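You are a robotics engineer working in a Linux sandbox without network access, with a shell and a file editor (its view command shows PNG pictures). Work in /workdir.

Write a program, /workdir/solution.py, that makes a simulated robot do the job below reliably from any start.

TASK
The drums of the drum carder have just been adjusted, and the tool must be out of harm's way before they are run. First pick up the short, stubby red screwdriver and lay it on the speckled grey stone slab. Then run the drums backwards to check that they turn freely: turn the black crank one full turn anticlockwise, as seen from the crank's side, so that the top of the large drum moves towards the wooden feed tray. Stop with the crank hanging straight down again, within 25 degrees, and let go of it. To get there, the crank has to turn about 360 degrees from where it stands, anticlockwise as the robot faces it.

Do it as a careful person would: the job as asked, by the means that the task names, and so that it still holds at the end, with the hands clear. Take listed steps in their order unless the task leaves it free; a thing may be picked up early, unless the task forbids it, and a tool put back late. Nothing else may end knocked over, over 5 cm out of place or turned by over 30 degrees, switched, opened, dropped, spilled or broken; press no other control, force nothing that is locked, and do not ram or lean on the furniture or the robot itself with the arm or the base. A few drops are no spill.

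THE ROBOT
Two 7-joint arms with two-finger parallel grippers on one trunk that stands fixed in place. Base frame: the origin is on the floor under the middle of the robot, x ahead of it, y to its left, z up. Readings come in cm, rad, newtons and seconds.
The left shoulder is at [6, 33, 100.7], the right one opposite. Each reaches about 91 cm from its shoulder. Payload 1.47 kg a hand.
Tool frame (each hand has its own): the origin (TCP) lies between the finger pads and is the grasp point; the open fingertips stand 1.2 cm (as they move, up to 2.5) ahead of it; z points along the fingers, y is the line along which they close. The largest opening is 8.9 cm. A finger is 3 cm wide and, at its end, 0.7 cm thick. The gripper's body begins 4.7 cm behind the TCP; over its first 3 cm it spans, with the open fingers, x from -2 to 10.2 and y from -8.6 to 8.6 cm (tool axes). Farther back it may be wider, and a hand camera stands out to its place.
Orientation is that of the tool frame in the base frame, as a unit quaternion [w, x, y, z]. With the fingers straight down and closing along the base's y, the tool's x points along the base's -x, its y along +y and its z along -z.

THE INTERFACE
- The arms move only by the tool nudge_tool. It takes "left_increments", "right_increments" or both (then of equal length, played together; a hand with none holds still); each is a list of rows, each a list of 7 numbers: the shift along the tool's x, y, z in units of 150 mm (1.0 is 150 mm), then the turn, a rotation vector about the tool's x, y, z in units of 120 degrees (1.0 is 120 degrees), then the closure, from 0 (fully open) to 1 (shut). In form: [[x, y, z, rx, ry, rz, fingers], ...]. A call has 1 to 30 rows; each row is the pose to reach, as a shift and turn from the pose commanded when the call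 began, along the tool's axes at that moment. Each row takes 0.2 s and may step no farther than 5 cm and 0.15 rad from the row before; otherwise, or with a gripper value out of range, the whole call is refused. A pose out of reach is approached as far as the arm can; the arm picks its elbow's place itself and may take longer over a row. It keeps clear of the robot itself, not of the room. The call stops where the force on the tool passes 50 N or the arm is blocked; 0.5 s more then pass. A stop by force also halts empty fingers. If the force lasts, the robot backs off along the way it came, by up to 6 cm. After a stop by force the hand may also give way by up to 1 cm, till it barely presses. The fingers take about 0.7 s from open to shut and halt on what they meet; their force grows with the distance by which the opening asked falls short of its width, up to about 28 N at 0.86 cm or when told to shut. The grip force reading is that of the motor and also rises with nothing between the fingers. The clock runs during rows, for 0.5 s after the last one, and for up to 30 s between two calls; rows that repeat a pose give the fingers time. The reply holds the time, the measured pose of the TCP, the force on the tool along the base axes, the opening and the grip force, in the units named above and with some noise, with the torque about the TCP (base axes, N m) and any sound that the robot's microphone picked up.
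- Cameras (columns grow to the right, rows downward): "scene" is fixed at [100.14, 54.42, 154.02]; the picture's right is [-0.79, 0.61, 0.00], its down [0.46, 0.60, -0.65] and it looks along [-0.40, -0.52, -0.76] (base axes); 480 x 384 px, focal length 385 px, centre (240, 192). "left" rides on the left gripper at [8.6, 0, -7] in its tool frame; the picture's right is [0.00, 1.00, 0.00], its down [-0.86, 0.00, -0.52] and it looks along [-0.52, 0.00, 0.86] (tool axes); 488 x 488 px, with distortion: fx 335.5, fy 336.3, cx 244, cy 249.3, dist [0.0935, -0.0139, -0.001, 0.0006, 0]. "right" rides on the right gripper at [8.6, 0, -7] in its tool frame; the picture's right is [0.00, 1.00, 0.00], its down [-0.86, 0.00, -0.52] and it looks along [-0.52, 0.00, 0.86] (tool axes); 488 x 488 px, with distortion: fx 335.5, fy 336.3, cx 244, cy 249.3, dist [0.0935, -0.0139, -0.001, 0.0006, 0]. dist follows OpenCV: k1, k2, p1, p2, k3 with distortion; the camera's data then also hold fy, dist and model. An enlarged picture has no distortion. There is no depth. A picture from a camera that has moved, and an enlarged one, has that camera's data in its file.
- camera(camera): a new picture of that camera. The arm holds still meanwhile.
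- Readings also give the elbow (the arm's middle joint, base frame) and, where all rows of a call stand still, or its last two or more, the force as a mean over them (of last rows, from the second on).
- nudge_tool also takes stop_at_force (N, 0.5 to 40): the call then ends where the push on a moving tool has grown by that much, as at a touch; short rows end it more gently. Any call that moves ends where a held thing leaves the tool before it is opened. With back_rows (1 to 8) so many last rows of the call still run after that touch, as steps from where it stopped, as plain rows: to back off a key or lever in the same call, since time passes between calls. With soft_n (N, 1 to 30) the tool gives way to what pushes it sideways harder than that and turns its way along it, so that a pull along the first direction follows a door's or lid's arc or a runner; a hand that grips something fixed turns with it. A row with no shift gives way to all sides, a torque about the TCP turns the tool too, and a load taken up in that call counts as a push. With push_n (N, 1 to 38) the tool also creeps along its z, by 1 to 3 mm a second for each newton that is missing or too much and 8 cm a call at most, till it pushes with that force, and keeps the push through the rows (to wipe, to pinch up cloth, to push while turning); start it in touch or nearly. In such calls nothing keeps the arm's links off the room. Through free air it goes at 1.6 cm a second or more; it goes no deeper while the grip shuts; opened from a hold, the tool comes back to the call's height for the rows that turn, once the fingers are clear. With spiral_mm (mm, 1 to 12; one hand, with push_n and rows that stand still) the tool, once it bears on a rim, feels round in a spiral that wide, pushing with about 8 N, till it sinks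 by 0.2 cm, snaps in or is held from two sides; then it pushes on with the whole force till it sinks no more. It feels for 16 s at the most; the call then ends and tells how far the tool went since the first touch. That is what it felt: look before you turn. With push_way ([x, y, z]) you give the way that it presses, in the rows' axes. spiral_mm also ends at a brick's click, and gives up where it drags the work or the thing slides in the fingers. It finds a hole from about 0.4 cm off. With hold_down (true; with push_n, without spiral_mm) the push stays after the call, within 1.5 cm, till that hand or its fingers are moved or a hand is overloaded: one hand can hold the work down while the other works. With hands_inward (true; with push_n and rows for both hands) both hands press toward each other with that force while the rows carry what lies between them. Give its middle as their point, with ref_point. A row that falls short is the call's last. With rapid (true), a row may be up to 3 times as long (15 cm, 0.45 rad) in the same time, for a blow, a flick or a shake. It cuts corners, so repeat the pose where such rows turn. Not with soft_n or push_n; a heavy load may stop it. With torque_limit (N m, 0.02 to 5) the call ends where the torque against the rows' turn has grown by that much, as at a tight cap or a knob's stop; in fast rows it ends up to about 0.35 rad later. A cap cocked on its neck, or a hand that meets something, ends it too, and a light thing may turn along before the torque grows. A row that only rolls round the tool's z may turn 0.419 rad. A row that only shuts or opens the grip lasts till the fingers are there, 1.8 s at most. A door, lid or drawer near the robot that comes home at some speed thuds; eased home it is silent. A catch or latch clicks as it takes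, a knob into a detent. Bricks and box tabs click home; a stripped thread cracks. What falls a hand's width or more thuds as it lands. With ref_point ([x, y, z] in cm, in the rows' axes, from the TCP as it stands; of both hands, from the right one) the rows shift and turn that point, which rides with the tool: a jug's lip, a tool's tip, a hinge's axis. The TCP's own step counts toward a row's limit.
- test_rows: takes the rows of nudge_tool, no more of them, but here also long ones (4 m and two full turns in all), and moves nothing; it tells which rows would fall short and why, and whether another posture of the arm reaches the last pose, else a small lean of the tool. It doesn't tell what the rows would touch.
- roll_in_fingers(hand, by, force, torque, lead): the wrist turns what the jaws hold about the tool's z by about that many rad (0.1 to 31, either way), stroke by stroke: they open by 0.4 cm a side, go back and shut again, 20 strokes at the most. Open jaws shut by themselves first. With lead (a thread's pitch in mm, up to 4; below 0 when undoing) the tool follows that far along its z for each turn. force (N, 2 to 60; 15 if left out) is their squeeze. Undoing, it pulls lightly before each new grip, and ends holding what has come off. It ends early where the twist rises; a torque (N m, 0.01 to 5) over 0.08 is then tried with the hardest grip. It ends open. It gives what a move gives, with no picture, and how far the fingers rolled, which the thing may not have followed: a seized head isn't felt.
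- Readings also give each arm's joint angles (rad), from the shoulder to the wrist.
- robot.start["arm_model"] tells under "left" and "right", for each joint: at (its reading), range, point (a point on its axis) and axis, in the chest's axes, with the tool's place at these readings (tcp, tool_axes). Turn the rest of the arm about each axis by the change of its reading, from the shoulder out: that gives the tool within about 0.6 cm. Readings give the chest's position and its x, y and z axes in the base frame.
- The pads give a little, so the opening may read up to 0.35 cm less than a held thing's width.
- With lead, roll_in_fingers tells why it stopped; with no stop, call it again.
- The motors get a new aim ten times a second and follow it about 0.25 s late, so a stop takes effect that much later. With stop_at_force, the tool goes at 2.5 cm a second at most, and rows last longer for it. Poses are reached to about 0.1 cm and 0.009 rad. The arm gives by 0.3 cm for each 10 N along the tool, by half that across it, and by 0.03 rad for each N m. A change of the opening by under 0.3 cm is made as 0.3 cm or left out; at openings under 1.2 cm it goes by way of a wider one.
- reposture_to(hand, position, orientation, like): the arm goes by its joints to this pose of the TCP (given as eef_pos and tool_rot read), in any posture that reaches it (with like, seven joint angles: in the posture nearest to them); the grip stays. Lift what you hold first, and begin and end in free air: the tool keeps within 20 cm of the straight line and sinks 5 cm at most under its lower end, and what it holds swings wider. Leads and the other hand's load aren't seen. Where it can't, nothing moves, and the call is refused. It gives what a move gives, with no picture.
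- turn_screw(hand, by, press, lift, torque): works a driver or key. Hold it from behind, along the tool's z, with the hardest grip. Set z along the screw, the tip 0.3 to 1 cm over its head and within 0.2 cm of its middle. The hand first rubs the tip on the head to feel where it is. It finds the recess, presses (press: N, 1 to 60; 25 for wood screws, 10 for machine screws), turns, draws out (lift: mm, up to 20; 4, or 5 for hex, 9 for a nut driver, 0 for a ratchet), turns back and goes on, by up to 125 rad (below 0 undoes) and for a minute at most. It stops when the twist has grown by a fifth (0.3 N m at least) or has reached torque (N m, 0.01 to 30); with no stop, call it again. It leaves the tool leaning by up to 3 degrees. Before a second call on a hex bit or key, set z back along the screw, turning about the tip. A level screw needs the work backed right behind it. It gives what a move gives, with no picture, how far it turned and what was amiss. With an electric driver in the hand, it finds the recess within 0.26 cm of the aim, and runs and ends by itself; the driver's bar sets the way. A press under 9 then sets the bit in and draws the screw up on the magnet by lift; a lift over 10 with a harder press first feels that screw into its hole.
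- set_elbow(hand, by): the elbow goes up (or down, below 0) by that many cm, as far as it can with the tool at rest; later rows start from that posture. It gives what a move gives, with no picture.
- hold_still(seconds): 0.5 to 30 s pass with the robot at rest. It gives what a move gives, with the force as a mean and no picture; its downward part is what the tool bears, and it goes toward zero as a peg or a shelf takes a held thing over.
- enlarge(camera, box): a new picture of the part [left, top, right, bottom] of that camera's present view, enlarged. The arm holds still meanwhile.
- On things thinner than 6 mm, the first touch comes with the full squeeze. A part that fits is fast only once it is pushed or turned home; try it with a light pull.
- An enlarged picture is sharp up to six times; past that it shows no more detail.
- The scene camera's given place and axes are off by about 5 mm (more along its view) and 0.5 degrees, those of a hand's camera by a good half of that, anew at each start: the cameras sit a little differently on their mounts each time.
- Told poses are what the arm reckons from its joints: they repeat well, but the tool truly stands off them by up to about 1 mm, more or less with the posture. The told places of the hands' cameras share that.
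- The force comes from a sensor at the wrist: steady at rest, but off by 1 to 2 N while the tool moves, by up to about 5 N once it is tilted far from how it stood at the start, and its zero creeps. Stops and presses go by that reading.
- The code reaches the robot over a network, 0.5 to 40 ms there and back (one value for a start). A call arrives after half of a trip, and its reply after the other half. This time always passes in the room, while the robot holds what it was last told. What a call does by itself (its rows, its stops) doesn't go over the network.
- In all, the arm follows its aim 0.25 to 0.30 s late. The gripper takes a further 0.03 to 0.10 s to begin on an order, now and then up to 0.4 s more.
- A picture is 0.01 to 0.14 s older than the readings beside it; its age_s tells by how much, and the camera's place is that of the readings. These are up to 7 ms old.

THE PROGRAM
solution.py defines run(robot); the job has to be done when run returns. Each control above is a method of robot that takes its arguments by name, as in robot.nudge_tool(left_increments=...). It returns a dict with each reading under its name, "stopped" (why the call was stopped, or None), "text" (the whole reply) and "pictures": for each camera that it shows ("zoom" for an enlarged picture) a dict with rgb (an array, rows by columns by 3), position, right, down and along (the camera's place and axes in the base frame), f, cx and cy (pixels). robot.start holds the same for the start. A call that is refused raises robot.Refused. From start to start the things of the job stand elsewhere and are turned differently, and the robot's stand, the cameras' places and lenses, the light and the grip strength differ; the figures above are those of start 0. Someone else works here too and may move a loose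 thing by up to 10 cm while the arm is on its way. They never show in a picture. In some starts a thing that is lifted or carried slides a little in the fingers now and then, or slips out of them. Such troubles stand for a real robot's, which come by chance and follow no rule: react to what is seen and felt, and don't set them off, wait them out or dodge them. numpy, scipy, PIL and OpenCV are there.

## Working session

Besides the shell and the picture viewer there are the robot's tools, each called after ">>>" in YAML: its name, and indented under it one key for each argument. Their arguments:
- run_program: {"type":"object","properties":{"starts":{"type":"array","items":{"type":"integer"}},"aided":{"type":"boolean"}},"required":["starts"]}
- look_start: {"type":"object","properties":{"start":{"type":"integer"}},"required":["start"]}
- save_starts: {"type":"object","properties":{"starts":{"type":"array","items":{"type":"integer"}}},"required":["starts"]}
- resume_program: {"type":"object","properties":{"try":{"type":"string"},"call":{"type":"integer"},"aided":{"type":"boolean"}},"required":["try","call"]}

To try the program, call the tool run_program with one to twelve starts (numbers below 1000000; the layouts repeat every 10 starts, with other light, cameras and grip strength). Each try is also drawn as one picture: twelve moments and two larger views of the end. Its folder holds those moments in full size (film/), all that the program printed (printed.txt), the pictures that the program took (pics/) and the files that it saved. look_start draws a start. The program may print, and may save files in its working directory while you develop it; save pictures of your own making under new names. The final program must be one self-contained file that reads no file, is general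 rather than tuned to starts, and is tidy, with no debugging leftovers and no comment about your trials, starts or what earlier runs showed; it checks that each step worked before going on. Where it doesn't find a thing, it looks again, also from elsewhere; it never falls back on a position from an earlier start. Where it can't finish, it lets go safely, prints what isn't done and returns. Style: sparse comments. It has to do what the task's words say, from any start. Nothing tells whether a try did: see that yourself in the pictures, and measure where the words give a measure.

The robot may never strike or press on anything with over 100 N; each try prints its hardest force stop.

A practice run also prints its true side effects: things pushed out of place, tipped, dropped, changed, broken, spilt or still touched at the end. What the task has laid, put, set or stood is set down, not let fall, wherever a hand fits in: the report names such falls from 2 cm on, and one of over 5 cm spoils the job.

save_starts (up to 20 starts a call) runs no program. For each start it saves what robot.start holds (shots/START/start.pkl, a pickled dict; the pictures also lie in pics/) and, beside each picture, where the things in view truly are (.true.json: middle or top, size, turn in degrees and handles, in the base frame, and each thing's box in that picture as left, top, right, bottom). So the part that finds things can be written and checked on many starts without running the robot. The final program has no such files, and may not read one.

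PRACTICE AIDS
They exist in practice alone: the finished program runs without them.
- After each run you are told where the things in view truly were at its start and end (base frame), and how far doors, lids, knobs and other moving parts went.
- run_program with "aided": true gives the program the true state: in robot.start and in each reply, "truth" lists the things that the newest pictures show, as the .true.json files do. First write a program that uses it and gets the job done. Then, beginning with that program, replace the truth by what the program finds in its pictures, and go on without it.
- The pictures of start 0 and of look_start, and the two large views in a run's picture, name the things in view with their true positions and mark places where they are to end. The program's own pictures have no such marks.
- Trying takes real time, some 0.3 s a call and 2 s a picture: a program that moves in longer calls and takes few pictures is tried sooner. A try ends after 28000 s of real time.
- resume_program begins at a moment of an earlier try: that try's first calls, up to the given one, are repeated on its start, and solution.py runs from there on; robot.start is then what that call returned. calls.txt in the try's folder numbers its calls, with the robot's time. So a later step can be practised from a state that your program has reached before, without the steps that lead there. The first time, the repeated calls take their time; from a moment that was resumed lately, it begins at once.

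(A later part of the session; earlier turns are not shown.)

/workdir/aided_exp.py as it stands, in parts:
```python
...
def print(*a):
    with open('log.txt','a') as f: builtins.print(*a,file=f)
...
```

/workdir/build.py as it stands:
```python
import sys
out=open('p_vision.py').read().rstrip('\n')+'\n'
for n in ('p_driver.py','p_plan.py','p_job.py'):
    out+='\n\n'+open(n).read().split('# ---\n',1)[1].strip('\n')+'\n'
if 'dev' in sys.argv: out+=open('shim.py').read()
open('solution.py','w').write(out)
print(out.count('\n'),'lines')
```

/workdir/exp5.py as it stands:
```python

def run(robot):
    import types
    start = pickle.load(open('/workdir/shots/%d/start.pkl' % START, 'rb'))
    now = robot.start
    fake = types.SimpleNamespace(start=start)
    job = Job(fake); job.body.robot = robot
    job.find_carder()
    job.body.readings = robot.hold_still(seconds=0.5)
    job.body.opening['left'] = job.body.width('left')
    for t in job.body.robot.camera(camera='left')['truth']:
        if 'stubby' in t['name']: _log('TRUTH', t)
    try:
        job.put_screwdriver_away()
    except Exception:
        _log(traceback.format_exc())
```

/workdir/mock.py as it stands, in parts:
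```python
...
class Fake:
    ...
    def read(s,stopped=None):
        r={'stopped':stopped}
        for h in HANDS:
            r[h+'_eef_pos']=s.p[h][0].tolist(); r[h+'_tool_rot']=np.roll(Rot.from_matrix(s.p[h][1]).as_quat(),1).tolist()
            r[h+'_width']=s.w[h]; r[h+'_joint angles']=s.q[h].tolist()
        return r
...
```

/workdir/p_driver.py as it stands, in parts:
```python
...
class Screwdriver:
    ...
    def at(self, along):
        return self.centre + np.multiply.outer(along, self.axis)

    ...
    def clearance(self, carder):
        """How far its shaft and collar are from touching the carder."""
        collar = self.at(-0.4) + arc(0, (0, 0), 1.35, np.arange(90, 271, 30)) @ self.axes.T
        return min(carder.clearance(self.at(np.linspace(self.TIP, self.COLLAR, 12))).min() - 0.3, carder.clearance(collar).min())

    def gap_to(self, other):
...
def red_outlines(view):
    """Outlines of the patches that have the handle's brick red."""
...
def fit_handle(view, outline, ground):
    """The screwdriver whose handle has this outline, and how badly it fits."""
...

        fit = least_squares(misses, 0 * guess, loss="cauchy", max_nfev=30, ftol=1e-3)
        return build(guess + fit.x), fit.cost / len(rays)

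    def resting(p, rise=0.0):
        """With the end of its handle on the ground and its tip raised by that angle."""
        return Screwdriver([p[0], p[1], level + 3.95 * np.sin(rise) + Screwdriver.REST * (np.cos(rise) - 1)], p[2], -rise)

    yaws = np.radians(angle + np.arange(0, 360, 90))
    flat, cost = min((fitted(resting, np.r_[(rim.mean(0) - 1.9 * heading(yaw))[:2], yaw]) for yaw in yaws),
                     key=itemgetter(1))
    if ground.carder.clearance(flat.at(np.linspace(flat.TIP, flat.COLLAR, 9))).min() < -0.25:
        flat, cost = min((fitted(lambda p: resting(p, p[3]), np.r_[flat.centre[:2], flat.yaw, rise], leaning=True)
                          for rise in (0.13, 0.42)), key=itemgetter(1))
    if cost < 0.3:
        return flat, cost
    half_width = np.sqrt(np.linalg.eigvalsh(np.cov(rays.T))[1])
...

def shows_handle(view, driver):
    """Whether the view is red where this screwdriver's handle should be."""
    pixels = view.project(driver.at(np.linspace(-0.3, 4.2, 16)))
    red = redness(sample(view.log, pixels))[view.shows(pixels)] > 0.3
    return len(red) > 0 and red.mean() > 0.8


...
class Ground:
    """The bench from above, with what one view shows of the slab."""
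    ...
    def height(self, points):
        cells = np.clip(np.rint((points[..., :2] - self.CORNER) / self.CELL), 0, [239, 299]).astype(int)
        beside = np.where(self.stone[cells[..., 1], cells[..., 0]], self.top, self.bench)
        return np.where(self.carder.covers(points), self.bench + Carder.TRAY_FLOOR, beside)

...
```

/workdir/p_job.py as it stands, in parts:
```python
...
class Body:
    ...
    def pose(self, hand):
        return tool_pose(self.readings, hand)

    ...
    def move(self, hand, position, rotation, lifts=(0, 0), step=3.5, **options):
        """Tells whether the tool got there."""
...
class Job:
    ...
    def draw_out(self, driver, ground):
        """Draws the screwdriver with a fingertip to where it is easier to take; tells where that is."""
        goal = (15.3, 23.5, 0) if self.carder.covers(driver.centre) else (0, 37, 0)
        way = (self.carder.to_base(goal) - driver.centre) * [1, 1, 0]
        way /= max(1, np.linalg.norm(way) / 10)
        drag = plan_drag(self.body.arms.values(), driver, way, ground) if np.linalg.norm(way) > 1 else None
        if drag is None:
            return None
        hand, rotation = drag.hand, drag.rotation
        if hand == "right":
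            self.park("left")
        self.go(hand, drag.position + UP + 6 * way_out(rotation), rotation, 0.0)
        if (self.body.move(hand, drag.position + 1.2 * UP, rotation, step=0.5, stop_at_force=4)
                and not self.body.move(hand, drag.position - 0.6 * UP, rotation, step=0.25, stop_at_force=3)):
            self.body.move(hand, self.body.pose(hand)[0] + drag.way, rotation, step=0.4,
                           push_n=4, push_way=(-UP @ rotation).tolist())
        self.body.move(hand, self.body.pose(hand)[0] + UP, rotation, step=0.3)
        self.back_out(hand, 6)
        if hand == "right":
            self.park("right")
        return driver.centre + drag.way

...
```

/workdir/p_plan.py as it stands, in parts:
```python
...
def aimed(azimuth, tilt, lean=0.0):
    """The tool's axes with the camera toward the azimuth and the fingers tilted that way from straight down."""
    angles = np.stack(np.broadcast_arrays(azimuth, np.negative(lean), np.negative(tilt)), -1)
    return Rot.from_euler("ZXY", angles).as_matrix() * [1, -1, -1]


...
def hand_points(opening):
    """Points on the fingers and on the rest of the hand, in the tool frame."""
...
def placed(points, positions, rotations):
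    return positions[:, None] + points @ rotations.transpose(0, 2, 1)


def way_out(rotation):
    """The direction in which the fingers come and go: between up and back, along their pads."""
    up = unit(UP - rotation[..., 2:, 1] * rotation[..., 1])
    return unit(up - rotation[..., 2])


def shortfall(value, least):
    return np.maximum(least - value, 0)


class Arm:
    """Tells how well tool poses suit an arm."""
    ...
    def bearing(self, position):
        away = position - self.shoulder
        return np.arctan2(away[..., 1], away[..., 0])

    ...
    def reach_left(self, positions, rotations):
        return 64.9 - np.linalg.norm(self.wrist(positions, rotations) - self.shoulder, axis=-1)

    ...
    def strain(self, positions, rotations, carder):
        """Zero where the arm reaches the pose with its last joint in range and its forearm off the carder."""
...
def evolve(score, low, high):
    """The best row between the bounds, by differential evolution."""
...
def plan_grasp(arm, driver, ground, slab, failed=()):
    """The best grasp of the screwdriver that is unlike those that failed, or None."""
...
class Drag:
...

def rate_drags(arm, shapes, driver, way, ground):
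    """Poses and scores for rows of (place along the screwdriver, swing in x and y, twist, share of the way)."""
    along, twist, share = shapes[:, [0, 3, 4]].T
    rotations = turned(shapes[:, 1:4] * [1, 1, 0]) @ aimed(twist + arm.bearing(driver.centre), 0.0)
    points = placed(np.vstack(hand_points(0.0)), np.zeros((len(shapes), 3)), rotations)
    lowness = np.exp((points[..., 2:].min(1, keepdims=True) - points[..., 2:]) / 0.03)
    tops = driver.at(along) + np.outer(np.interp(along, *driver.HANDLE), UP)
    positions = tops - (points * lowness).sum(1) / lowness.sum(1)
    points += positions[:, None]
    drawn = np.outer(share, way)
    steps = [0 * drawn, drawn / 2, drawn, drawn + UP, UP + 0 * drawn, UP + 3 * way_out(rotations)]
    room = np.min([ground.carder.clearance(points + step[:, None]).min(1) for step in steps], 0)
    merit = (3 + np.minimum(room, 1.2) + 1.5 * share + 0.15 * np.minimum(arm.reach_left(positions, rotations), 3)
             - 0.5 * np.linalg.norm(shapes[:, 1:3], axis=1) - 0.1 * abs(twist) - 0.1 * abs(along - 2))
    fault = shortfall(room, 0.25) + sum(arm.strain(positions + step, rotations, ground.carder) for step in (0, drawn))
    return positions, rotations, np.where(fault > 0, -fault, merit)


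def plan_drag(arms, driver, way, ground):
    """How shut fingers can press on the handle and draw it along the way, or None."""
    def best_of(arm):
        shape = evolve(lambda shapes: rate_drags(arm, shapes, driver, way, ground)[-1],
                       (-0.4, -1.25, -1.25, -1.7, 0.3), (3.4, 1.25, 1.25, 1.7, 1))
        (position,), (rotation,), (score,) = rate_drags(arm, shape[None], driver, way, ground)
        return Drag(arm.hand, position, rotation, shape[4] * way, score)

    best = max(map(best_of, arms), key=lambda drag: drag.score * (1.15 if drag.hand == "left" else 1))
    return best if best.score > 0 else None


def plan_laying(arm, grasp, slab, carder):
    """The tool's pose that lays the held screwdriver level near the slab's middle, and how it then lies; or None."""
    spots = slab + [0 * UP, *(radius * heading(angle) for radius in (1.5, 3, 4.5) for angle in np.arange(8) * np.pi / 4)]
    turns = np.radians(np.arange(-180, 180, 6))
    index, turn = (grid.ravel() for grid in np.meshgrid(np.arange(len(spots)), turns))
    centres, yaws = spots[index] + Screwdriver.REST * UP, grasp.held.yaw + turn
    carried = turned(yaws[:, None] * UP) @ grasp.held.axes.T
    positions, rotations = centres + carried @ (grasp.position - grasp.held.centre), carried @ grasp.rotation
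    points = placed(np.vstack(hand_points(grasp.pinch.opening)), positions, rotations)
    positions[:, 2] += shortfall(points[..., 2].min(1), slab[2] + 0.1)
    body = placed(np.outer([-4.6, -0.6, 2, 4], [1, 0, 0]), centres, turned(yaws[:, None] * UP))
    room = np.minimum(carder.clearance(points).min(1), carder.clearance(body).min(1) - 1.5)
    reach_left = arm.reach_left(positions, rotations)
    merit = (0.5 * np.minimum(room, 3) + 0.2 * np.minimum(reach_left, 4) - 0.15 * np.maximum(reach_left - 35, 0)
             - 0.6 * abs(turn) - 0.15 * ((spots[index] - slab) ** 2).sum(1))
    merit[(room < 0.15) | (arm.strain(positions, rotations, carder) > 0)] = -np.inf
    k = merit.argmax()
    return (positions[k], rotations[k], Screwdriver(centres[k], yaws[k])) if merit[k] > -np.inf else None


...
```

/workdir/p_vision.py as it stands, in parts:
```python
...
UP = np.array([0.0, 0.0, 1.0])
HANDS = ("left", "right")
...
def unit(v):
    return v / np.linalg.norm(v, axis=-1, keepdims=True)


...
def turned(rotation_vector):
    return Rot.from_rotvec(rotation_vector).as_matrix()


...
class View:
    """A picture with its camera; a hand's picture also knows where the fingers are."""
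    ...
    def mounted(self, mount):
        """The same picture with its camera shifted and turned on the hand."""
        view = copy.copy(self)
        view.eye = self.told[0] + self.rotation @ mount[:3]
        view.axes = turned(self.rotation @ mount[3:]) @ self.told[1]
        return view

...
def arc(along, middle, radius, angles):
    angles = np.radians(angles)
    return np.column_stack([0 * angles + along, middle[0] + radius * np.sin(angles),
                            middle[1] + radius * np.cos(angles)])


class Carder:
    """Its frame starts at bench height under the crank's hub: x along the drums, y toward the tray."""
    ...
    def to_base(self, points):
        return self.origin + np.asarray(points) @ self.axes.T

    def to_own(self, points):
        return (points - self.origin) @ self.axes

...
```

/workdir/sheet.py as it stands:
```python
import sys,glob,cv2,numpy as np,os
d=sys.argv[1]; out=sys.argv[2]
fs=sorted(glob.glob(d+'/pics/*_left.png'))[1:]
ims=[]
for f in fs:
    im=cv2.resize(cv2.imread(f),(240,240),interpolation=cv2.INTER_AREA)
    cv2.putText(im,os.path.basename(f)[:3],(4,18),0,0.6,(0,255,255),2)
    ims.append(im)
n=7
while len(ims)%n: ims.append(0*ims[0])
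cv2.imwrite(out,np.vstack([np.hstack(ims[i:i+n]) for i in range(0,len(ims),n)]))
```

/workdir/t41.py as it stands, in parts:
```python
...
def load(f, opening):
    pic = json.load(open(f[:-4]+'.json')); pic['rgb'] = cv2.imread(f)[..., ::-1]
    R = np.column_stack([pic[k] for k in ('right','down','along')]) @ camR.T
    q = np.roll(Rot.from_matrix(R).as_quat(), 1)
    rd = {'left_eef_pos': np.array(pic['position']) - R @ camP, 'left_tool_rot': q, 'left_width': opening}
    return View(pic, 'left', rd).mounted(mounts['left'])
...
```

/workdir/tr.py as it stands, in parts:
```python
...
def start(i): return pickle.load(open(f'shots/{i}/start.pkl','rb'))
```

```bash
cd /workdir && ls runs | tail -20; cat runs/032_start23/log.txt | cut -c1-220 | tail -80
```

```text
028_start7222
028_start7333
028_start7444
028_start7555
028_start7666
028_start7777
028_start7888
028_start7999
028_start8046
028_start8159
029_start7333
031_start7333
032_start20
032_start21
032_start23
032_start24
032_start25
032_start26
032_start28
032_start29
view 19 scene TRUE stubby [74.3, 3.6, 86.5] yaw 67.0 tilt 60 TRUE granit [59.8, 20.3, 80.8] yaw 2.0 tilt 0
red_spots  -> ([71.96  1.39 85.88])
   147.2 l n3 [ 66.76  13.17 100.95] err 0.08 w 0.0 F [-0.1, -0.1, -0.3]  q [-0.3  0.2  0.6] 
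view 20 left TRUE stubby [74.3, 3.6, 86.5] yaw 67.0 tilt 60 TRUE granit [59.8, 20.3, 80.8] yaw 2.0 tilt 0
fit_handle  -> (D[[74.51  3.52 85.88] own [ 6.79 23.63  5.93] yaw 244.2 pitch 0.0], 0.40)
plan_grasp  -> None
plan_drag  -> DR[left way [ 8.42 -0.13  0.  ] z [ 0.56 -0.09 -0.83] at [ 7.41 22.55 10.11] sc 5.8]
   153.7 l n8 [73.49  4.87 96.44] err 0.14 w 0.0 F [-0.3, -0.2, -0.4]  q [0.1 0.6 0.3] 
   156.8 l n12 [74.18  2.31 91.26] err 0.09 w 0.0 F [-0.1, -0.2, -0.4] 4 q [0.2 0.7 0.3] 
   158.8 l n8 [74.18  2.31 89.46] err 0.91 w 0.0 F [-0.1, 0.1, 0.4] 3 q [0.2 0.7 0.3] stopped in row 7 (left hand): the force on the tool changed by as much as was asked; the commanded pose now lies on the row's line, as
   161.5 l n11 [77.1  -0.72 90.37] err 2.47 w 0.0 F [0.2, -0.2, -0.2]  q [0.2 0.9 0.2] 
   162.9 l n4 [77.05 -0.64 88.9 ] err 0.10 w 0.0 F [0.0, -0.2, -0.5]  q [0.2 0.9 0.2] 
   164.0 l n3 [76.45  1.86 94.27] err 0.16 w 0.0 F [-0.2, -0.1, -0.7]  q [0.2 0.8 0.2] 
draw_out  -> [80.38 -2.51 85.88]
   166.4 l n8 [ 72.94   7.02 100.95] err 0.14 w 0.0 F [0.2, -0.3, -0.3]  q [-0.1  0.5  0.5] 
view 21 left TRUE stubby [73.8, 3.4, 86.4] yaw 65.0 tilt 120 TRUE granit [59.8, 20.3, 80.8] yaw 2.0 tilt 0
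fit_handle  -> (D[[73.83  3.34 85.88] own [ 6.44 23.02  5.93] yaw 244.8 pitch 0.0], 0.04)
plan_grasp  -> None
plan_drag  -> DR[left way [8.78 0.48 0.  ] z [ 0.52  0.02 -0.86] at [ 6.98 22.17 10.04] sc 5.8]
   173.6 l n13 [72.09  4.76 96.27] err 0.10 w 0.0 F [0.0, -0.4, -0.4]  q [0.3 0.5 0.1] 
   176.5 l n12 [73.61  2.35 91.19] err 0.15 w 0.0 F [0.0, -0.1, 0.0] 4 q [0.3 0.7 0.1] 
   178.5 l n8 [73.61  2.35 89.39] err 0.81 w 0.0 F [0.3, -0.2, 0.3] 3 q [0.3 0.7 0.1] stopped in row 7 (left hand): the force on the tool changed by as much as was asked; the commanded pose now lies on the row's line, as
   181.3 l n11 [76.88 -0.54 90.2 ] err 2.04 w 0.0 F [-0.3, -0.1, 1.3]  q [0.4 0.9 0.1] 
   182.8 l n4 [76.86 -0.58 89.16] err 0.10 w 0.0 F [-0.2, -0.2, -0.2]  q [0.4 0.9 0.1] 
   184.1 l n4 [75.35  1.93 94.41] err 0.05 w 0.0 F [0.2, -0.1, -0.3]  q [0.3 0.7 0.1] 
draw_out  -> [80.38 -2.52 85.88]
   187.3 l n13 [ 72.94   7.01 100.95] err 0.08 w 0.0 F [0.1, -0.2, -0.2]  q [-0.2  0.5  0.6] 
view 22 left TRUE stubby [73.4, 3.0, 86.4] yaw 66.0 tilt 175 TRUE granit [59.8, 20.3, 80.8] yaw 2.0 tilt 0
fit_handle  -> (D[[73.42  2.98 85.88] own [ 6.4  22.48  5.93] yaw 245.6 pitch 0.0], 0.05)
plan_grasp  -> None
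plan_drag  -> DR[left way [8.61 0.99 0.  ] z [ 0.45  0.18 -0.87] at [ 6.47 23.08 10.12] sc 5.5]
   194.2 l n13 [72.39  4.78 96.7 ] err 0.13 w 0.0 F [0.0, -0.2, -0.1]  q [ 0.4  0.5 -0. ] 
   197.2 l n12 [73.89  3.35 91.27] err 0.14 w 0.0 F [0.0, 0.0, 0.1] 4 q [ 0.4  0.7 -0. ] 
   199.0 l n8 [73.89  3.35 89.47] err 1.10 w 0.0 F [-0.1, -0.2, 0.5] 3 q [ 0.4  0.7 -0. ] stopped in row 7 (left hand): the force on the tool changed by as much as was asked; the commanded pose now lies on the row's line
   201.8 l n11 [77.33  0.61 90.57] err 2.18 w 0.0 F [-0.7, 0.7, 2.8]  q [ 0.4  0.9 -0. ] 
   203.1 l n4 [77.26  0.61 89.39] err 0.20 w 0.0 F [-0.1, 0.0, -0.2]  q [ 0.5  0.9 -0. ] 
   204.5 l n4 [75.73  2.07 94.84] err 0.08 w 0.0 F [-0.2, 0.0, -0.6]  q [ 0.4  0.7 -0. ] 
draw_out  -> [80.22 -2.4  85.88]
   207.6 l n13 [ 72.8    7.15 100.95] err 0.11 w 0.0 F [-0.1, -0.4, -0.3]  q [-0.2  0.5  0.6] 
view 23 left TRUE stubby [72.9, 2.8, 86.3] yaw 64.0 tilt 166 TRUE granit [59.8, 20.3, 80.8] yaw 2.0 tilt 0
fit_handle  -> (D[[73.05  2.84 85.88] own [ 6.24 22.12  5.93] yaw 244.1 pitch 0.0], 0.19)
plan_grasp  -> None
plan_drag  -> DR[left way [9.06 1.38 0.  ] z [ 0.56 -0.04 -0.83] at [ 6.25 22.71  9.99] sc 5.4]
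   213.6 l n9 [72.57  5.71 96.33] err 0.05 w 0.0 F [0.1, 0.1, -0.2]  q [0.1 0.6 0.3] 
   216.6 l n12 [73.47  3.25 91.14] err 0.04 w 0.0 F [0.1, -0.1, -0.2] 4 q [0.1 0.7 0.3] 
   218.3 l n8 [73.47  3.25 89.34] err 1.07 w 0.0 F [0.1, -0.3, 0.4] 3 q [0.1 0.7 0.3] stopped in row 6 (left hand): the force on the tool changed by as much as was asked; the commanded pose now lies on the row's line, as
   221.3 l n12 [77.37  0.37 90.41] err 2.77 w 0.0 F [-0.8, 1.9, 3.2]  q [0.2 0.9 0.2] 
   222.6 l n4 [77.4   0.48 88.64] err 0.40 w 0.0 F [0.1, 0.0, -0.2]  q [0.2 0.9 0.3] 
   224.0 l n4 [76.42  2.85 93.66] err 0.08 w 0.0 F [0.1, -0.3, -0.3]  q [0.2 0.7 0.3] 
draw_out  -> [80.44 -2.58 85.88]
   226.4 l n9 [ 73.     6.95 100.95] err 0.05 w 0.0 F [0.1, -0.1, -0.1]  q [-0.2  0.5  0.6] 
view 24 left TRUE stubby [73.0, 2.7, 85.9] yaw 63.0 tilt 180 TRUE granit [59.8, 20.3, 80.8] yaw 2.0 tilt 0
fit_handle  -> (D[[73.    2.88 85.88] own [ 6.17 22.11  5.93] yaw 243.0 pitch 0.0], 0.06)
plan_grasp  -> None
plan_drag  -> DR[left way [9.11 1.39 0.  ] z [ 0.49  0.13 -0.86] at [ 6.09 22.95 10.07] sc 5.3]
   233.4 l n13 [71.97  5.42 96.5 ] err 0.05 w 0.0 F [0.1, 0.2, -0.2]  q [0.3 0.5 0.1] 
   236.3 l n12 [73.53  3.53 91.22] err 0.12 w 0.0 F [0.2, 0.1, -0.3] 4 q [0.3 0.6 0.1] 
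   238.4 l n8 [73.53  3.53 89.42] err 0.64 w 0.0 F [0.0, 0.0, 0.3] 3 q [0.4 0.7 0.1] stopped in row 8 (left hand): the force on the tool changed by as much as was asked; the commanded pose now lies on the row's line, as 
   241.4 l n12 [77.23  0.74 90.06] err 1.92 w 0.0 F [-0.3, 1.4, 3.1]  q [0.4 0.9 0. ] 
   242.7 l n4 [77.32  0.9  89.15] err 0.22 w 0.0 F [0.1, -0.1, 0.0]  q [0.4 0.8 0. ] 
   244.0 l n3 [75.7   2.68 94.44] err 0.05 w 0.0 F [0.0, 0.0, -0.2]  q [0.4 0.7 0.1] 
draw_out  -> [80.43 -2.56 85.88]
   247.2 l n13 [ 72.98   6.97 100.95] err 0.12 w 0.0 F [-0.2, -0.2, -0.1]  q [-0.2  0.5  0.6] 
view 25 left TRUE stubby [73.4, 2.4, 85.9] yaw 71.0 tilt 120 TRUE granit [59.8, 20.3, 80.8] yaw 2.0 tilt 0
fit_handle  -> (D[[73.41  2.33 85.88] own [ 6.86 22.02  5.93] yaw 251.6 pitch 0.0], 0.04)
plan_grasp  -> None
plan_drag  -> DR[left way [8.44 1.48 0.  ] z [ 0.59 -0.14 -0.79] at [ 7.44 21.63  9.85] sc 5.7]
   253.6 l n12 [72.18  4.92 95.63] err 0.09 w 0.0 F [0.2, 0.1, 0.1]  q [0.  0.6 0.4] 
   256.6 l n12 [73.56  1.64 91.  ] err 0.08 w 0.0 F [0.1, -0.1, -0.2] 4 q [0.1 0.7 0.4] 
   258.8 l n8 [73.56  1.64 89.2 ] err 0.51 w 0.0 F [-0.2, 0.2, 0.5] 3 q [0.1 0.7 0.4] stopped in row 8 (left hand): the force on the tool changed by as much as was asked; the commanded pose now lies on the row's line, as
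   261.6 l n11 [77.12 -0.74 89.7 ] err 1.52 w 0.0 F [0.2, -0.1, 0.1]  q [0.2 0.9 0.3] 
   262.9 l n4 [77.07 -0.78 89.18] err 0.04 w 0.0 F [-0.2, 0.0, -0.4]  q [0.2 0.9 0.3] 
   264.3 l n4 [75.74  2.52 94.  ] err 0.13 w 0.0 F [-0.1, -0.3, -0.6]  q [0.1 0.8 0.3] 
draw_out  -> [80.44 -2.58 85.88]
   267.2 l n12 [ 73.     6.95 100.95] err 0.09 w 0.0 F [0.1, -0.2, -0.3]  q [-0.2  0.5  0.6] 
view 26 left TRUE stubby [73.8, 1.9, 85.9] yaw 73.0 tilt 60 TRUE granit [59.8, 20.3, 80.8] yaw 2.0 tilt 0
fit_handle  -> (D[[73.79  1.92 85.88] own [ 7.41 22.    5.93] yaw 252.9 pitch 0.0], 0.07)
plan_grasp  -> None
   273.5 l n14 [ 51.99  33.01 118.71] err 0.15 w 0.0 F [0.1, -0.1, -0.3]  q [-0.5 -0.2  0.4] 
   274.2 r n1 [ 51.99 -32.99 118.71] err 0.03 w 8.88 F [0.5, 0.0, 0.2]  q [ 0.  -0.2 -0. ] 
```

```bash
cd /workdir && cat p_vision.py | sed -n 1,200p; ls runs/032_start23/pics | tail -12; grep -n "camera" runs/032_start23/calls.txt | tail -14 | cut -c1-120
```

```text
import copy
from contextlib import suppress
from dataclasses import dataclass
from functools import lru_cache
from itertools import product
from operator import itemgetter

import cv2
import numpy as np
from scipy.ndimage import gaussian_filter1d, map_coordinates
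from scipy.optimize import least_squares
from scipy.spatial.transform import Rotation as Rot

UP = np.array([0.0, 0.0, 1.0])
HANDS = ("left", "right")
OPEN = 8.88
BENCH_HEIGHT = 80.0
rng = np.random.default_rng(0)


def unit(v):
    return v / np.linalg.norm(v, axis=-1, keepdims=True)


def heading(angle):
    return np.array([np.cos(angle), np.sin(angle), 0.0])


def turned(rotation_vector):
    return Rot.from_rotvec(rotation_vector).as_matrix()


def wrapped(angle):
    return (angle + np.pi) % (2 * np.pi) - np.pi


def tool_pose(readings, hand):
    w, x, y, z = readings[hand + "_tool_rot"]
    return np.array(readings[hand + "_eef_pos"], float), Rot.from_quat([x, y, z, w]).as_matrix()


def tip_ahead(opening):
    """How far the fingertips stand ahead of the TCP."""
    return np.sqrt(5.5 ** 2 - (opening / 2 - 0.9) ** 2) - 3.0


def lattice(*spans, gap=0.7):
    """Points along the edges of a box."""
    lines = [np.linspace(low, high, int(np.ceil((high - low) / gap)) + 1) for low, high in spans]
    points = np.stack(np.meshgrid(*lines), -1).reshape(-1, 3)
    return points[np.sum([np.isin(points[:, k], spans[k]) for k in range(3)], 0) >= 2]


def finger_points(opening):
    """The finger on the side of +y with its link, in the tool frame."""
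    face, tip = opening / 2, tip_ahead(opening)
    swing = np.arcsin((face - 0.9) / 5.5) + 0.41
    knuckle = [3.5 + 5.7 * np.sin(swing), 5.7 * np.cos(swing) - 9.35]
    link = np.vstack([np.linspace([face + 1.5, tip - 4], knuckle, 8), np.linspace(knuckle, [4.5, -9], 5)])
    return np.vstack([lattice((-1.55, 1.55), (face, face + 0.72), (tip - 4, tip)),
                      lattice((-0.9, 0.9), (face + 1.4, face + 1.4), (tip - 4, tip - 0.9)),
                      lattice((-1.5, 1.5), (face + 1.5, face + 1.5), (tip - 5.2, tip - 4)),
                      np.insert(link, 0, 0.8, axis=1), np.insert(link, 0, -0.8, axis=1)])


def sample(image, pixels):
    grid = pixels.reshape(len(pixels), -1, 2).astype(np.float32)
    values = cv2.remap(image, grid, None, cv2.INTER_LINEAR, borderMode=cv2.BORDER_REPLICATE)
    return values.reshape(pixels.shape[:-1] + image.shape[2:])


class View:
    """A picture with its camera; a hand's picture also knows where the fingers are."""

    def __init__(self, picture, hand=None, readings=None):
        self.log = np.log(cv2.GaussianBlur(picture["rgb"].astype(np.float32), (0, 0), 0.7) + 12)
        self.told = np.array(picture["position"], float), np.column_stack([picture[k] for k in ("right", "down", "along")])
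        self.eye, self.axes = self.told
        self.focal = np.array([picture["f"], picture.get("fy", picture["f"])])
        self.centre = np.array([picture["cx"], picture["cy"]]) - 0.5
        self.dist = np.array(picture.get("dist", np.zeros(5)), float)
        self.hand = hand
        if hand:
            self.position, self.rotation = tool_pose(readings, hand)
            self.opening = readings[hand + "_width"]

    def mounted(self, mount):
        """The same picture with its camera shifted and turned on the hand."""
        view = copy.copy(self)
        view.eye = self.told[0] + self.rotation @ mount[:3]
        view.axes = turned(self.rotation @ mount[3:]) @ self.told[1]
        return view

    def project(self, points):
        seen = (points - self.eye) @ self.axes
        depth = np.maximum(seen[..., 2], 0.5)
        x, y = seen[..., 0] / depth, seen[..., 1] / depth
        k1, k2, p1, p2, k3 = self.dist
        r2 = np.minimum(x * x + y * y, 2.0)
        gain = 1 + r2 * (k1 + r2 * (k2 + r2 * k3))
        bent = np.stack([x * gain + 2 * p1 * x * y + p2 * (r2 + 2 * x * x),
                         y * gain + p1 * (r2 + 2 * y * y) + 2 * p2 * x * y], -1)
        return bent * self.focal + self.centre

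    def rays(self, pixels):
        flat = cv2.undistortPoints(((pixels - self.centre) / self.focal)[:, None], np.eye(3), self.dist)[:, 0]
        return unit(np.column_stack([flat, np.ones(len(flat))])) @ self.axes.T

    def on_level(self, pixels, height):
        rays = self.rays(pixels)
        return self.eye + rays * ((height - self.eye[2]) / np.minimum(rays[:, 2:], -1e-3))

    def inside(self, pixels):
        return np.all((pixels >= 2) & (pixels <= np.array(self.log.shape[1::-1]) - 3), -1)

    def shows(self, pixels):
        """Whether these pixels are in the picture and not behind the fingers."""
        hidden = np.zeros(self.log.shape[:2], np.uint8)
        for side in (-1, 1) if self.hand else ():
            finger = (finger_points(self.opening) * [1.1, 1, 1] + [0, -0.1, 0.1]) * [1, side, 1]
            corners = self.project(finger @ self.rotation.T + self.position).astype(np.int32)
            cv2.fillConvexPoly(hidden, cv2.convexHull(corners), 1)
        return self.inside(pixels) & (sample(hidden, pixels) == 0)

    def finger_edges(self):
        face, tip = self.opening / 2, tip_ahead(self.opening) - 0.1
        edges = pieces([((1, face, tip), (-1, face, tip)), ((-1.5, face, tip - 0.6), (-1.5, face, tip - 2.4)),
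                        ((1.5, face + 0.7, tip - 0.5), (1.5, face + 0.7, tip - 1.2))], 0.5)
        return np.vstack([edges, edges * [1, -1, 1]]) @ self.rotation.T + self.position


def chain(*corners):
    return list(zip(corners[:-1], corners[1:]))


def pieces(segments, length):
    """Cuts line segments into pieces of about that length."""
    cut = []
    for start, end in np.array(segments, float):
        cut += chain(*np.linspace(start, end, max(2, round(np.linalg.norm(end - start) / length) + 1)))
    return np.array(cut)


class EdgeFit:
    """Fits parameters so that outline(parameters), a list of pieces in pixels per view, lies on edges."""

    def __init__(self, outline, views, spread):
        self.outline, self.views, self.spread = outline, views, np.array(spread, float)

    def measure(self, parameters, reach):
        """Edge strength beside each piece per half pixel, and how each parameter moves the piece."""
        here = self.outline(parameters)
        ends = np.concatenate(here)
        normals = unit((ends[:, 1] - ends[:, 0])[:, ::-1] * [1, -1] + 1e-9)
        moved = np.array([np.concatenate(self.outline(parameters + step)) for step in np.diag(self.spread / 100)])
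        slopes = 100 * ((moved - ends).mean(2) * normals).sum(-1)
        reach = reach(np.linalg.norm(slopes, axis=0).max())
        along = np.linspace(0.06, 0.94, 9)[:, None, None]
        across = np.arange(-2 * reach - 2, 2 * reach + 3)[:, None] / 2 * normals[:, None, None]
        spots = ends[:, None, :1] * (1 - along) + ends[:, None, 1:] * along + across
        groups = np.split(spots, np.cumsum([len(part) for part in here])[:-1])
        colours = np.concatenate([sample(v.log, g).mean(1) for v, g in zip(self.views, groups) if len(g)])
        step = np.linalg.norm(colours[:, 4:] - colours[:, :-4], axis=-1)
        return step / (step + 0.3), slopes, reach

    def search(self, guess):
        best = np.array(guess, float)
        for stage in (1.0, 0.35):
            strength, slopes, reach = self.measure(best, lambda sway: int(np.clip(3 * stage * sway, 6, 90)))
            shift, scale, rows = 0 * best, np.eye(len(best)) * stage, np.arange(len(strength))
            for count in (3000, 600, 400, 300, 300, 300):
                blur = np.clip(0.5 * np.median(np.linalg.norm(scale @ slopes, axis=0)), 0.7, 8)
                trials = shift + np.vstack([0 * shift, rng.normal(size=(count, len(best))) @ scale])
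                places = np.clip(np.rint(2 * (trials @ slopes + reach)), 0, 4 * reach).astype(int)
                score = gaussian_filter1d(strength, blur, axis=1)[rows, places].mean(1)
                score -= 0.01 * (((best - guess) / self.spread + trials) ** 2).sum(1)
                elite = trials[np.argsort(-score)[:24]]
                shift, scale = elite[0], np.linalg.cholesky(np.cov(elite.T) + 0.1 * scale.T @ scale).T
            best = best + shift * self.spread
        return best

    def settle(self, guess, expected):
        """The nearest best fit, and the share of the pieces that lie on an edge there."""
        best = np.array(guess, float)
        for window in (4, 4, 3, 2, 2):
            strength, slopes, reach = self.measure(best, lambda sway: 7)
            offsets = np.arange(-2 * reach, 2 * reach + 1) / 2
            peaks = np.argmax(strength * np.exp(-0.5 * (offsets / window) ** 2), 1)
            around = strength ** 4 * np.exp(-0.5 * (offsets - offsets[peaks, None]) ** 2) + 1e-12
            gaps, sure = around @ offsets / around.sum(1), strength[np.arange(len(peaks)), peaks]
            shift = 0 * best
            for _ in range(4):
                weights = sure / (1 + ((gaps - shift @ slopes) / (0.4 * window)) ** 2)
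                shift = np.linalg.solve((slopes * weights) @ slopes.T + np.eye(len(best)),
                                        slopes @ (weights * gaps) + (expected - best) / self.spread)
            best = best + shift * self.spread
        return best, float(np.mean((sure > 0.2) & (np.abs(gaps) < 1.5)))


def box_distance(points, low, high):
115_left.json
115_left.png
125_left.json
125_left.png
135_left.json
135_left.png
144_left.json
144_left.png
154_left.json
154_left.png
163_left.json
163_left.png
53:53 93.1 s camera
61:61 105.3 s camera
70:70 125.5 s camera
71:71 125.5 s camera
73:73 126.8 s camera
81:81 146.0 s camera
82:82 146.0 s camera
84:84 147.2 s camera
92:92 166.4 s camera
100:100 187.3 s camera
108:108 207.6 s camera
116:116 226.4 s camera
124:124 247.2 s camera
132:132 267.2 s camera
```

```bash
cd /workdir && sed -n 200,262p p_vision.py; python3 sheet.py runs/032_start23 v/x.png
```

```text
def box_distance(points, low, high):
    beyond = np.maximum(np.subtract(low, points), points - high)
    return np.linalg.norm(np.maximum(beyond, 0), axis=-1) + np.minimum(beyond.max(-1), 0)


def drum_distance(points, start, end, middle, radius):
    beyond = np.stack([np.linalg.norm(points[..., 1:] - middle, axis=-1) - radius,
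                       np.maximum(start - points[..., 0], points[..., 0] - end)], -1)
    return np.linalg.norm(np.maximum(beyond, 0), axis=-1) + np.minimum(beyond.max(-1), 0)


def arc(along, middle, radius, angles):
    angles = np.radians(angles)
    return np.column_stack([0 * angles + along, middle[0] + radius * np.sin(angles),
                            middle[1] + radius * np.cos(angles)])


class Carder:
    """Its frame starts at bench height under the crank's hub: x along the drums, y toward the tray."""

    TRAY_FLOOR, CRANK_RADIUS = 4.6, 10.38
    LARGE, SMALL = (0, 10), (13.6, 8.9)
    EDGES = pieces(
        chain((2.95, 20, 9.25), (2.95, 23.55, 6.55), (2.95, 28.1, 6.55), (31.3, 28.1, 6.55), (31.3, 23.5, 6.55))
        + chain((4.45, 24, 6.55), (4.45, 26.6, 6.55), (29.55, 26.6, 6.55), (29.55, 23.5, 6.55))
        + chain((2.95, -11.7, 7), (2.95, -11.7, 4.05), (2.95, 28.1, 4.05), (31.3, 28.1, 4.05), (31.3, 28.1, 6.55))
        + chain((2.95, -7.5, 9.25), (2.95, -7.5, 12.9), (2.95, 6.15, 12.9), (2.95, 6.15, 9.25), (2.95, 9, 9.25))
        + chain((2.95, 10.8, 12.4), (2.95, 19.65, 12.4), (2.95, 19.65, 9.25), (2.95, 10.8, 9.25))
        + chain((4.45, -7.5, 12.9), (4.45, 6.15, 12.9))
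        + chain(*arc(5.05, LARGE, 8.4, np.linspace(-75, 75, 13)))
        + chain(*arc(28.4, (13.6, 9.3), 8.35, np.linspace(0, 115, 11))), 1.5)

    def __init__(self, place):
        self.place = np.array(place, float)
        self.origin, self.axes = self.place[:3], turned(self.place[3] * UP)

    def to_base(self, points):
        return self.origin + np.asarray(points) @ self.axes.T

    def to_own(self, points):
        return (points - self.origin) @ self.axes

    @classmethod
    def distance(cls, points):
        """From points in its frame to its walls and drums."""
        ramp = np.minimum(points[..., 2] - 6.55, (points[..., 1:] - [20, 9.25]) @ [0.605, 0.796])
        walls = [np.maximum(box_distance(points, (x, -11.7, 0), (x + 1.6, 28.1, 9.25)), ramp) for x in (2.95, 29.6)]
        return np.min(walls + [
            box_distance(points, (3, 26.6, 4), (31.2, 28.1, 6.55)),
            box_distance(points, (2.95, -7.5, 9), (4.45, 6.15, 12.9)),
            box_distance(points, (2.95, 9.8, 9), (4.9, 19.65, 12.4)),
            box_distance(points, (-1.5, -3, -1.5), (2, 1.6, 11.6)),
            drum_distance(points, 5.2, 28, cls.LARGE, 8.4), drum_distance(points, 7, 27, cls.LARGE, 9.8),
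            drum_distance(points, 5.2, 28, cls.SMALL, 4.4), drum_distance(points, 28, 29, cls.SMALL, 8.4)], 0)

    @classmethod
    @lru_cache
    def distance_grid(cls):
        return cls.distance(np.moveaxis(np.mgrid[-14:44:0.4, -20:42:0.4, -2:30:0.4], 0, -1).astype(np.float32))

    def clearance(self, points):
        cells = (self.to_own(points) - [-14, -20, -2]) / 0.4
        return map_coordinates(self.distance_grid(), np.moveaxis(cells, -1, 0), order=1, mode="nearest")
```

View /workdir/runs/032_start23/pics/144_left.png

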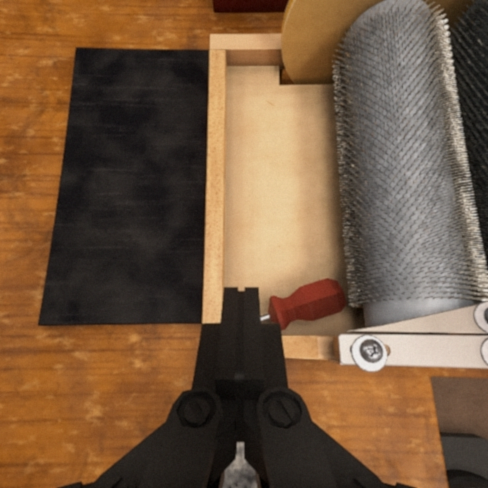

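```bash
cd /workdir && cp p_plan.py p_plan_v4.py && cp p_job.py p_job_v4.py && python3 - <<'E'
s=open('p_plan.py').read()
old=s[s.index('def rate_drags'):s.index('def plan_laying')]
new='''def rate_drags(arm, shapes, driver, way, ground):
    """Poses and scores for rows of (place along the screwdriver, swing in x and y, twist, share of the way, slant)."""
    along, twist, share, slant = shapes[:, [0, 3, 4, 5]].T
    rotations = turned(shapes[:, 1:4] * [1, 1, 0]) @ aimed(twist + arm.bearing(driver.centre), 0.0)
    hand = np.vstack(hand_points(0.0))

    # Sideways the handle would only roll under the fingers, so they bear on it at a slant from behind.
    sideways = unit(way) @ driver.axes[:, 1]
    push = unit(np.outer(slant * sideways, driver.axes[:, 1]) - UP)
    tips = placed(hand[hand[:, 2] > 1], 0 * push, rotations)
    ahead = tips @ push[..., None]
    foremost = np.exp((ahead - ahead.max(1, keepdims=True)) / 0.03)
    positions = driver.at(along) - push * np.interp(along, *driver.HANDLE)[:, None] - (tips * foremost).sum(1) / foremost.sum(1)

    points, drawn = placed(hand, positions, rotations), np.outer(share, way)
    steps = [0 * drawn, drawn / 2, drawn, drawn + UP, UP + 0 * drawn, UP + 3 * way_out(rotations)]
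    room = np.min([ground.carder.clearance(points + step[:, None]).min(1) for step in steps], 0)
    merit = (3 + np.minimum(room, 1.2) + 1.5 * share + 0.15 * np.minimum(arm.reach_left(positions, rotations), 3)
             + 2.5 * slant * sideways ** 2
             - 0.5 * np.linalg.norm(shapes[:, 1:3], axis=1) - 0.1 * abs(twist) - 0.1 * abs(along - 2))
    fault = shortfall(room, 0.25) + sum(arm.strain(positions + step, rotations, ground.carder) for step in (0, drawn))
    return positions, rotations, np.where(fault > 0, -fault, merit)


def plan_drag(arms, driver, way, ground):
    """How shut fingers can bear on the handle and draw it along the way, or None."""
    def best_of(arm):
        shape = evolve(lambda shapes: rate_drags(arm, shapes, driver, way, ground)[-1],
                       (-0.4, -1.25, -1.25, -1.7, 0.3, 0), (3.4, 1.25, 1.25, 1.7, 1, 1.2))
        (position,), (rotation,), (score,) = rate_drags(arm, shape[None], driver, way, ground)
        if DEBUG: print(arm.hand, shape.round(2), score)
        return Drag(arm.hand, position, rotation, shape[4] * way, score)

    best = max(map(best_of, arms), key=lambda drag: drag.score * (1.15 if drag.hand == "left" else 1))
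    return best if best.score > 0 else None


'''
open('p_plan.py','w').write(s.replace(old,new))
E
cat > t45.py <<'E'
import pickle, sys, p_plan
from p_plan import *
p_plan.DEBUG=True
np.set_printoptions(precision=2, suppress=True, linewidth=200)
st=pickle.load(open('shots/23/start.pkl','rb'))
arms=[Arm(h,st) for h in HANDS]
for n in (20,21,22,23,24,25,26):
    d=pickle.load(open(f'runs/032_start23/v{n}.pkl','rb'))
    c=Carder(d['place']); v=View(d['pic'],'left',d['last']).mounted(d['mounts']['left']); g=Ground(v,c)
    dr,cost=min((fit_handle(v,o,g) for o in red_outlines(v)),key=itemgetter(1))
    print(n,c.to_own(dr.centre),np.degrees([dr.yaw-c.place[3],dr.pitch]),round(cost,2))
    way=(c.to_base((15.3,23.5,0))-dr.centre)*[1,1,0]
    D=plan_drag(arms,dr,way,g)
    if D: print('   ->',D.hand,c.to_own(D.position),D.rotation[:,2]@c.axes,D.rotation[:,1]@c.axes)
    G=plan_grasp(arms[0],dr,g,None); print('   grasp',G and (G.pinch,G.shape,G.hold))
E
python3 t45.py
```

```text
20 [ 6.59 23.61  6.41] [292.34  -7.14] 0.42
left [-0.37 -0.86 -0.58  0.15  0.99  0.73] 6.85928757845155
right [-0.38  0.42 -0.39  0.3   1.    1.2 ] 7.5288784578879175
   -> left [ 4.62 24.37 10.15] [ 0.85 -0.16 -0.51] [ 0.19 -0.8   0.57]
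   grasp None
21 [ 6.4  23.05  6.38] [290.05  -6.66] 0.02
left [-0.39 -0.93 -0.72  0.15  0.6   1.11] 6.539135471089933
right [-0.31  0.38 -0.48  0.07  0.94  1.02] 6.994358271296234
   -> left [ 3.82 23.62  9.72] [ 0.92 -0.12 -0.38] [ 0.13 -0.82  0.56]
   grasp None
22 [ 6.34 22.5   6.38] [291.39  -6.67] 0.05
left [ 0.74 -0.9  -0.32 -0.01  0.98  0.52] 6.136950047091487
right [-0.4  -0.33 -0.78  0.07  0.99  0.87] 6.6481984457636125
   -> left [ 5.52 22.67  9.8 ] [ 0.74 -0.36 -0.58] [ 0.07 -0.8   0.59]
   grasp None
23 [ 6.24 22.12  5.93] [288.96  -0.  ] 0.19
left [-0.37 -0.28 -0.59  0.53  1.    0.61] 6.093280575670681
right [ 0.87 -0.16 -0.52 -0.01  1.    0.37] 5.798729522797279
   -> left [ 5.02 22.59  9.84] [ 0.57  0.2  -0.79] [ 0.68 -0.66  0.32]
   grasp None
24 [ 6.17 22.11  5.93] [287.83  -0.  ] 0.06
left [-0.4  -0.94 -0.54  0.23  0.95  0.61] 5.827676521734851
right [-0.4  -0.2  -0.68  0.25  0.9   0.49] 5.641649750902476
   -> left [ 4.23 23.33  9.53] [ 0.85 -0.24 -0.47] [ 0.17 -0.72  0.67]
   grasp None
25 [ 6.86 22.02  5.93] [296.48  -0.  ] 0.04
left [-0.12 -0.96 -0.21 -0.12  0.97  0.55] 6.180760884059697
right [ 0.08  0.24 -0.36  0.06  1.    0.56] 6.186310758527473
   -> left [ 5.65 23.01  9.61] [ 0.7  -0.45 -0.55] [-0.03 -0.8   0.6 ]
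   grasp None
26 [ 7.41 22.    5.93] [297.76  -0.  ] 0.07
left [ 0.12 -0.95 -0.25 -0.33  0.97  0.8 ] 6.573401086895811
right [-0.28  0.23 -0.44 -0.02  0.97  0.61] 6.389754051315358
   -> left [ 6.05 22.32  9.48] [ 0.72 -0.42 -0.55] [-0.18 -0.88  0.44]
   grasp None
```

```bash
cd /workdir && python3 - <<'E'
s=open('p_plan.py').read()
s=s.replace('''        if DEBUG: print(arm.hand, shape.round(2), score)
''','')
s=s.replace('''    room = np.min([ground.carder.clearance(points + step[:, None]).min(1) for step in steps], 0)
    merit = (3 + np.minimum(room, 1.2)''','''    room = np.min([ground.carder.clearance(points + step[:, None]).min(1) for step in steps], 0)
    room = np.minimum(room, (points[..., 2] - ground.height(points)).min(1))
    merit = (3 + np.minimum(room, 1.2)''')
s=s.replace('''    positions = driver.at(along) - push * np.interp(along, *driver.HANDLE)[:, None] - (tips * foremost).sum(1) / foremost.sum(1)
''','''    contacts = driver.at(along) - push * np.interp(along, *driver.HANDLE)[:, None]
    positions = contacts - (tips * foremost).sum(1) / foremost.sum(1)
''')
open('p_plan.py','w').write(s)
s=open('p_job.py').read()
old=s[s.index("        if (self.body.move(hand, drag.position + 1.2 * UP"):s.index("        self.body.move(hand, self.body.pose(hand)[0] + UP, rotation, step=0.3)")]
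new='''        if self.body.move(hand, drag.position + 1.2 * UP, rotation, step=0.5, stop_at_force=4):
            bears = not self.body.move(hand, drag.position - 0.6 * UP, rotation, step=0.25, stop_at_force=3)
            manner = dict(push_n=4, push_way=(-UP @ rotation).tolist()) if bears else dict(stop_at_force=6)
            self.body.move(hand, self.body.pose(hand)[0] + drag.way, rotation, step=0.4, **manner)
'''
open('p_job.py','w').write(s.replace(old,new))
s=open('p_driver.py').read()
s=s.replace('''        collar = self.at(-0.4) + arc(0, (0, 0), 1.35, np.arange(90, 271, 30)) @ self.axes.T
        return min(carder.clearance(self.at(np.linspace(self.TIP, self.COLLAR, 12))).min() - 0.3, carder.clearance(collar).min())
''','''        shaft = self.at(np.linspace(self.TIP, self.COLLAR, 12))
        collar = self.at(-0.4) + arc(0, (0, 0), 1.35, np.arange(90, 271, 30)) @ self.axes.T
        return min(carder.clearance(shaft).min() - 0.3, carder.clearance(collar).min())
''')
a=s.index('    yaws = np.radians(angle'); b=s.index('def shows_handle')
import re
s=s[:a]+re.sub(r'\bflat\b','lying',s[a:b])+s[b:]
open('p_driver.py','w').write(s)
E
python3 build.py dev && (echo "START=23"; cat exp5.py) >> solution.py && awk 'length>125' p_*r.py p_plan.py p_job.py p_vision.py
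```

```text
1326 lines
```

>>> resume_program:
  try: "032_start23"
  call: 116
  aided: true

```text
start 23: the program ran to its end; ended at 350 s after 74 calls; force stops 0; side effects: none; picture: runs/033_start23/film.png
truly, at the start (base frame, cm): stubby screwdriver middle [80.3, -2.8, 85.9], turned 135.0 degrees; granite slab middle [59.8, 20.3, 80.8], turned 2.0 degrees; crank middle [52.3, -8.6, 87.0], turned to 0.0 degrees (shut 0.0, open 360.0); yellow hold-down lever middle [46.6, -22.7, 88.8], turned to 0.0 degrees (shut 0.0, open 90.0); crank side rear block screw middle [53.8, -13.0, 93.2], turned to -0.0 degrees (shut 0.0, open 360.0); hold-down jaw middle [48.6, -20.6, 87.9], slid to -0.01 (shut -0.1, open 0.2); crank side bearing block middle [55.1, -11.6, 91.1], slid to -0.08 (shut -0.2, open 0.4); crank side front block screw middle [59.0, -7.8, 93.2], turned to -0.0 degrees (shut 0.0, open 360.0); ink pad middle [36.1, 34.0, 80.8], turned 135.0 degrees; crank grip middle [47.5, -5.8, 79.8], turned to 0.0 degrees (shut 0.0, open 360.0); large drum middle [64.7, -20.4, 90.0], turned to 0.0 degrees (shut 0.0, open 360.0); rear cap screw middle [63.5, -3.2, 92.9], turned to -0.0 degrees (shut 0.0, open 360.0); fibre guard middle [64.8, -4.3, 92.9], slid to 0.0 (shut 0.0, open 0.8); fibre guard screw middle [64.8, -4.5, 92.8], turned to -0.0 degrees (shut 0.0, open 360.0); front cap screw middle [68.3, 1.7, 92.9], turned to -0.0 degrees (shut 0.0, open 360.0); sponge middle [51.6, 46.0, 81.6]
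truly, at the end (base frame, cm): stubby screwdriver middle [60.7, 21.0, 82.9], turned 115.0 degrees; granite slab middle [59.8, 20.3, 80.8], turned 2.0 degrees; crank middle [52.3, -8.6, 87.0], turned to 0.6 degrees (shut 0.0, open 360.0); yellow hold-down lever middle [46.6, -22.7, 88.8], turned to 0.0 degrees (shut 0.0, open 90.0); hold-down jaw middle [48.6, -20.6, 87.9], slid to -0.01 (shut -0.1, open 0.2); large drum middle [64.7, -20.4, 90.0], turned to 0.6 degrees (shut 0.0, open 360.0); crank side bearing block middle [55.1, -11.6, 91.1], slid to -0.08 (shut -0.2, open 0.4); pulley side bearing block middle [74.0, -30.6, 91.1], slid to 0.01 (shut -0.2, open 0.4); crank side front block screw middle [59.0, -7.8, 93.2], turned to 0.0 degrees (shut 0.0, open 360.0); pulley side front block screw middle [77.9, -26.7, 93.2], turned to 0.0 degrees (shut 0.0, open 360.0); sponge middle [51.6, 46.0, 81.6]; fibre guard middle [64.8, -4.3, 92.9], slid to 0.0 (shut 0.0, open 0.8); ink pad middle [36.1, 34.0, 80.8], turned 135.0 degrees; drum carder middle [70.8, -14.7, 87.7], turned 135.0 degrees; small drum middle [75.3, -11.7, 88.9], turned to 0.1 degrees (shut 0.0, open 360.0); front cap screw middle [68.3, 1.7, 92.9], turned to 0.0 degrees (shut 0.0, open 360.0)
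truly, parts that move: crank turns from 0 (shut) to 360 (open) degrees: 0 at the start, 0 to 0.6 on the way, 0.6 at the end; yellow hold-down lever turns from 0 (shut) to 90 (open) degrees: 0 at the start, 0 to 0 on the way, 0 at the end; crank side rear block screw turns from 0 (shut) to 360 (open) degrees: -0 at the start, -0 to -0 on the way, 0 at the end; hold-down jaw slides from -1 (shut) to 2 (open) mm: -0.1 at the start, -0.1 to -0.1 on the way, -0.1 at the end; crank side bearing block slides from -2 (shut) to 4 (open) mm: -0.8 at the start, -0.8 to -0.8 on the way, -0.8 at the end; crank side front block screw turns from 0 (shut) to 360 (open) degrees: -0 at the start, -0 to -0 on the way, 0 at the end; crank grip turns from 0 (shut) to 360 (open) degrees: 0 at the start, 0 to 0 on the way, -0 at the end; large drum turns from 0 (shut) to 360 (open) degrees: 0 at the start, 0 to 0.6 on the way, 0.6 at the end
```

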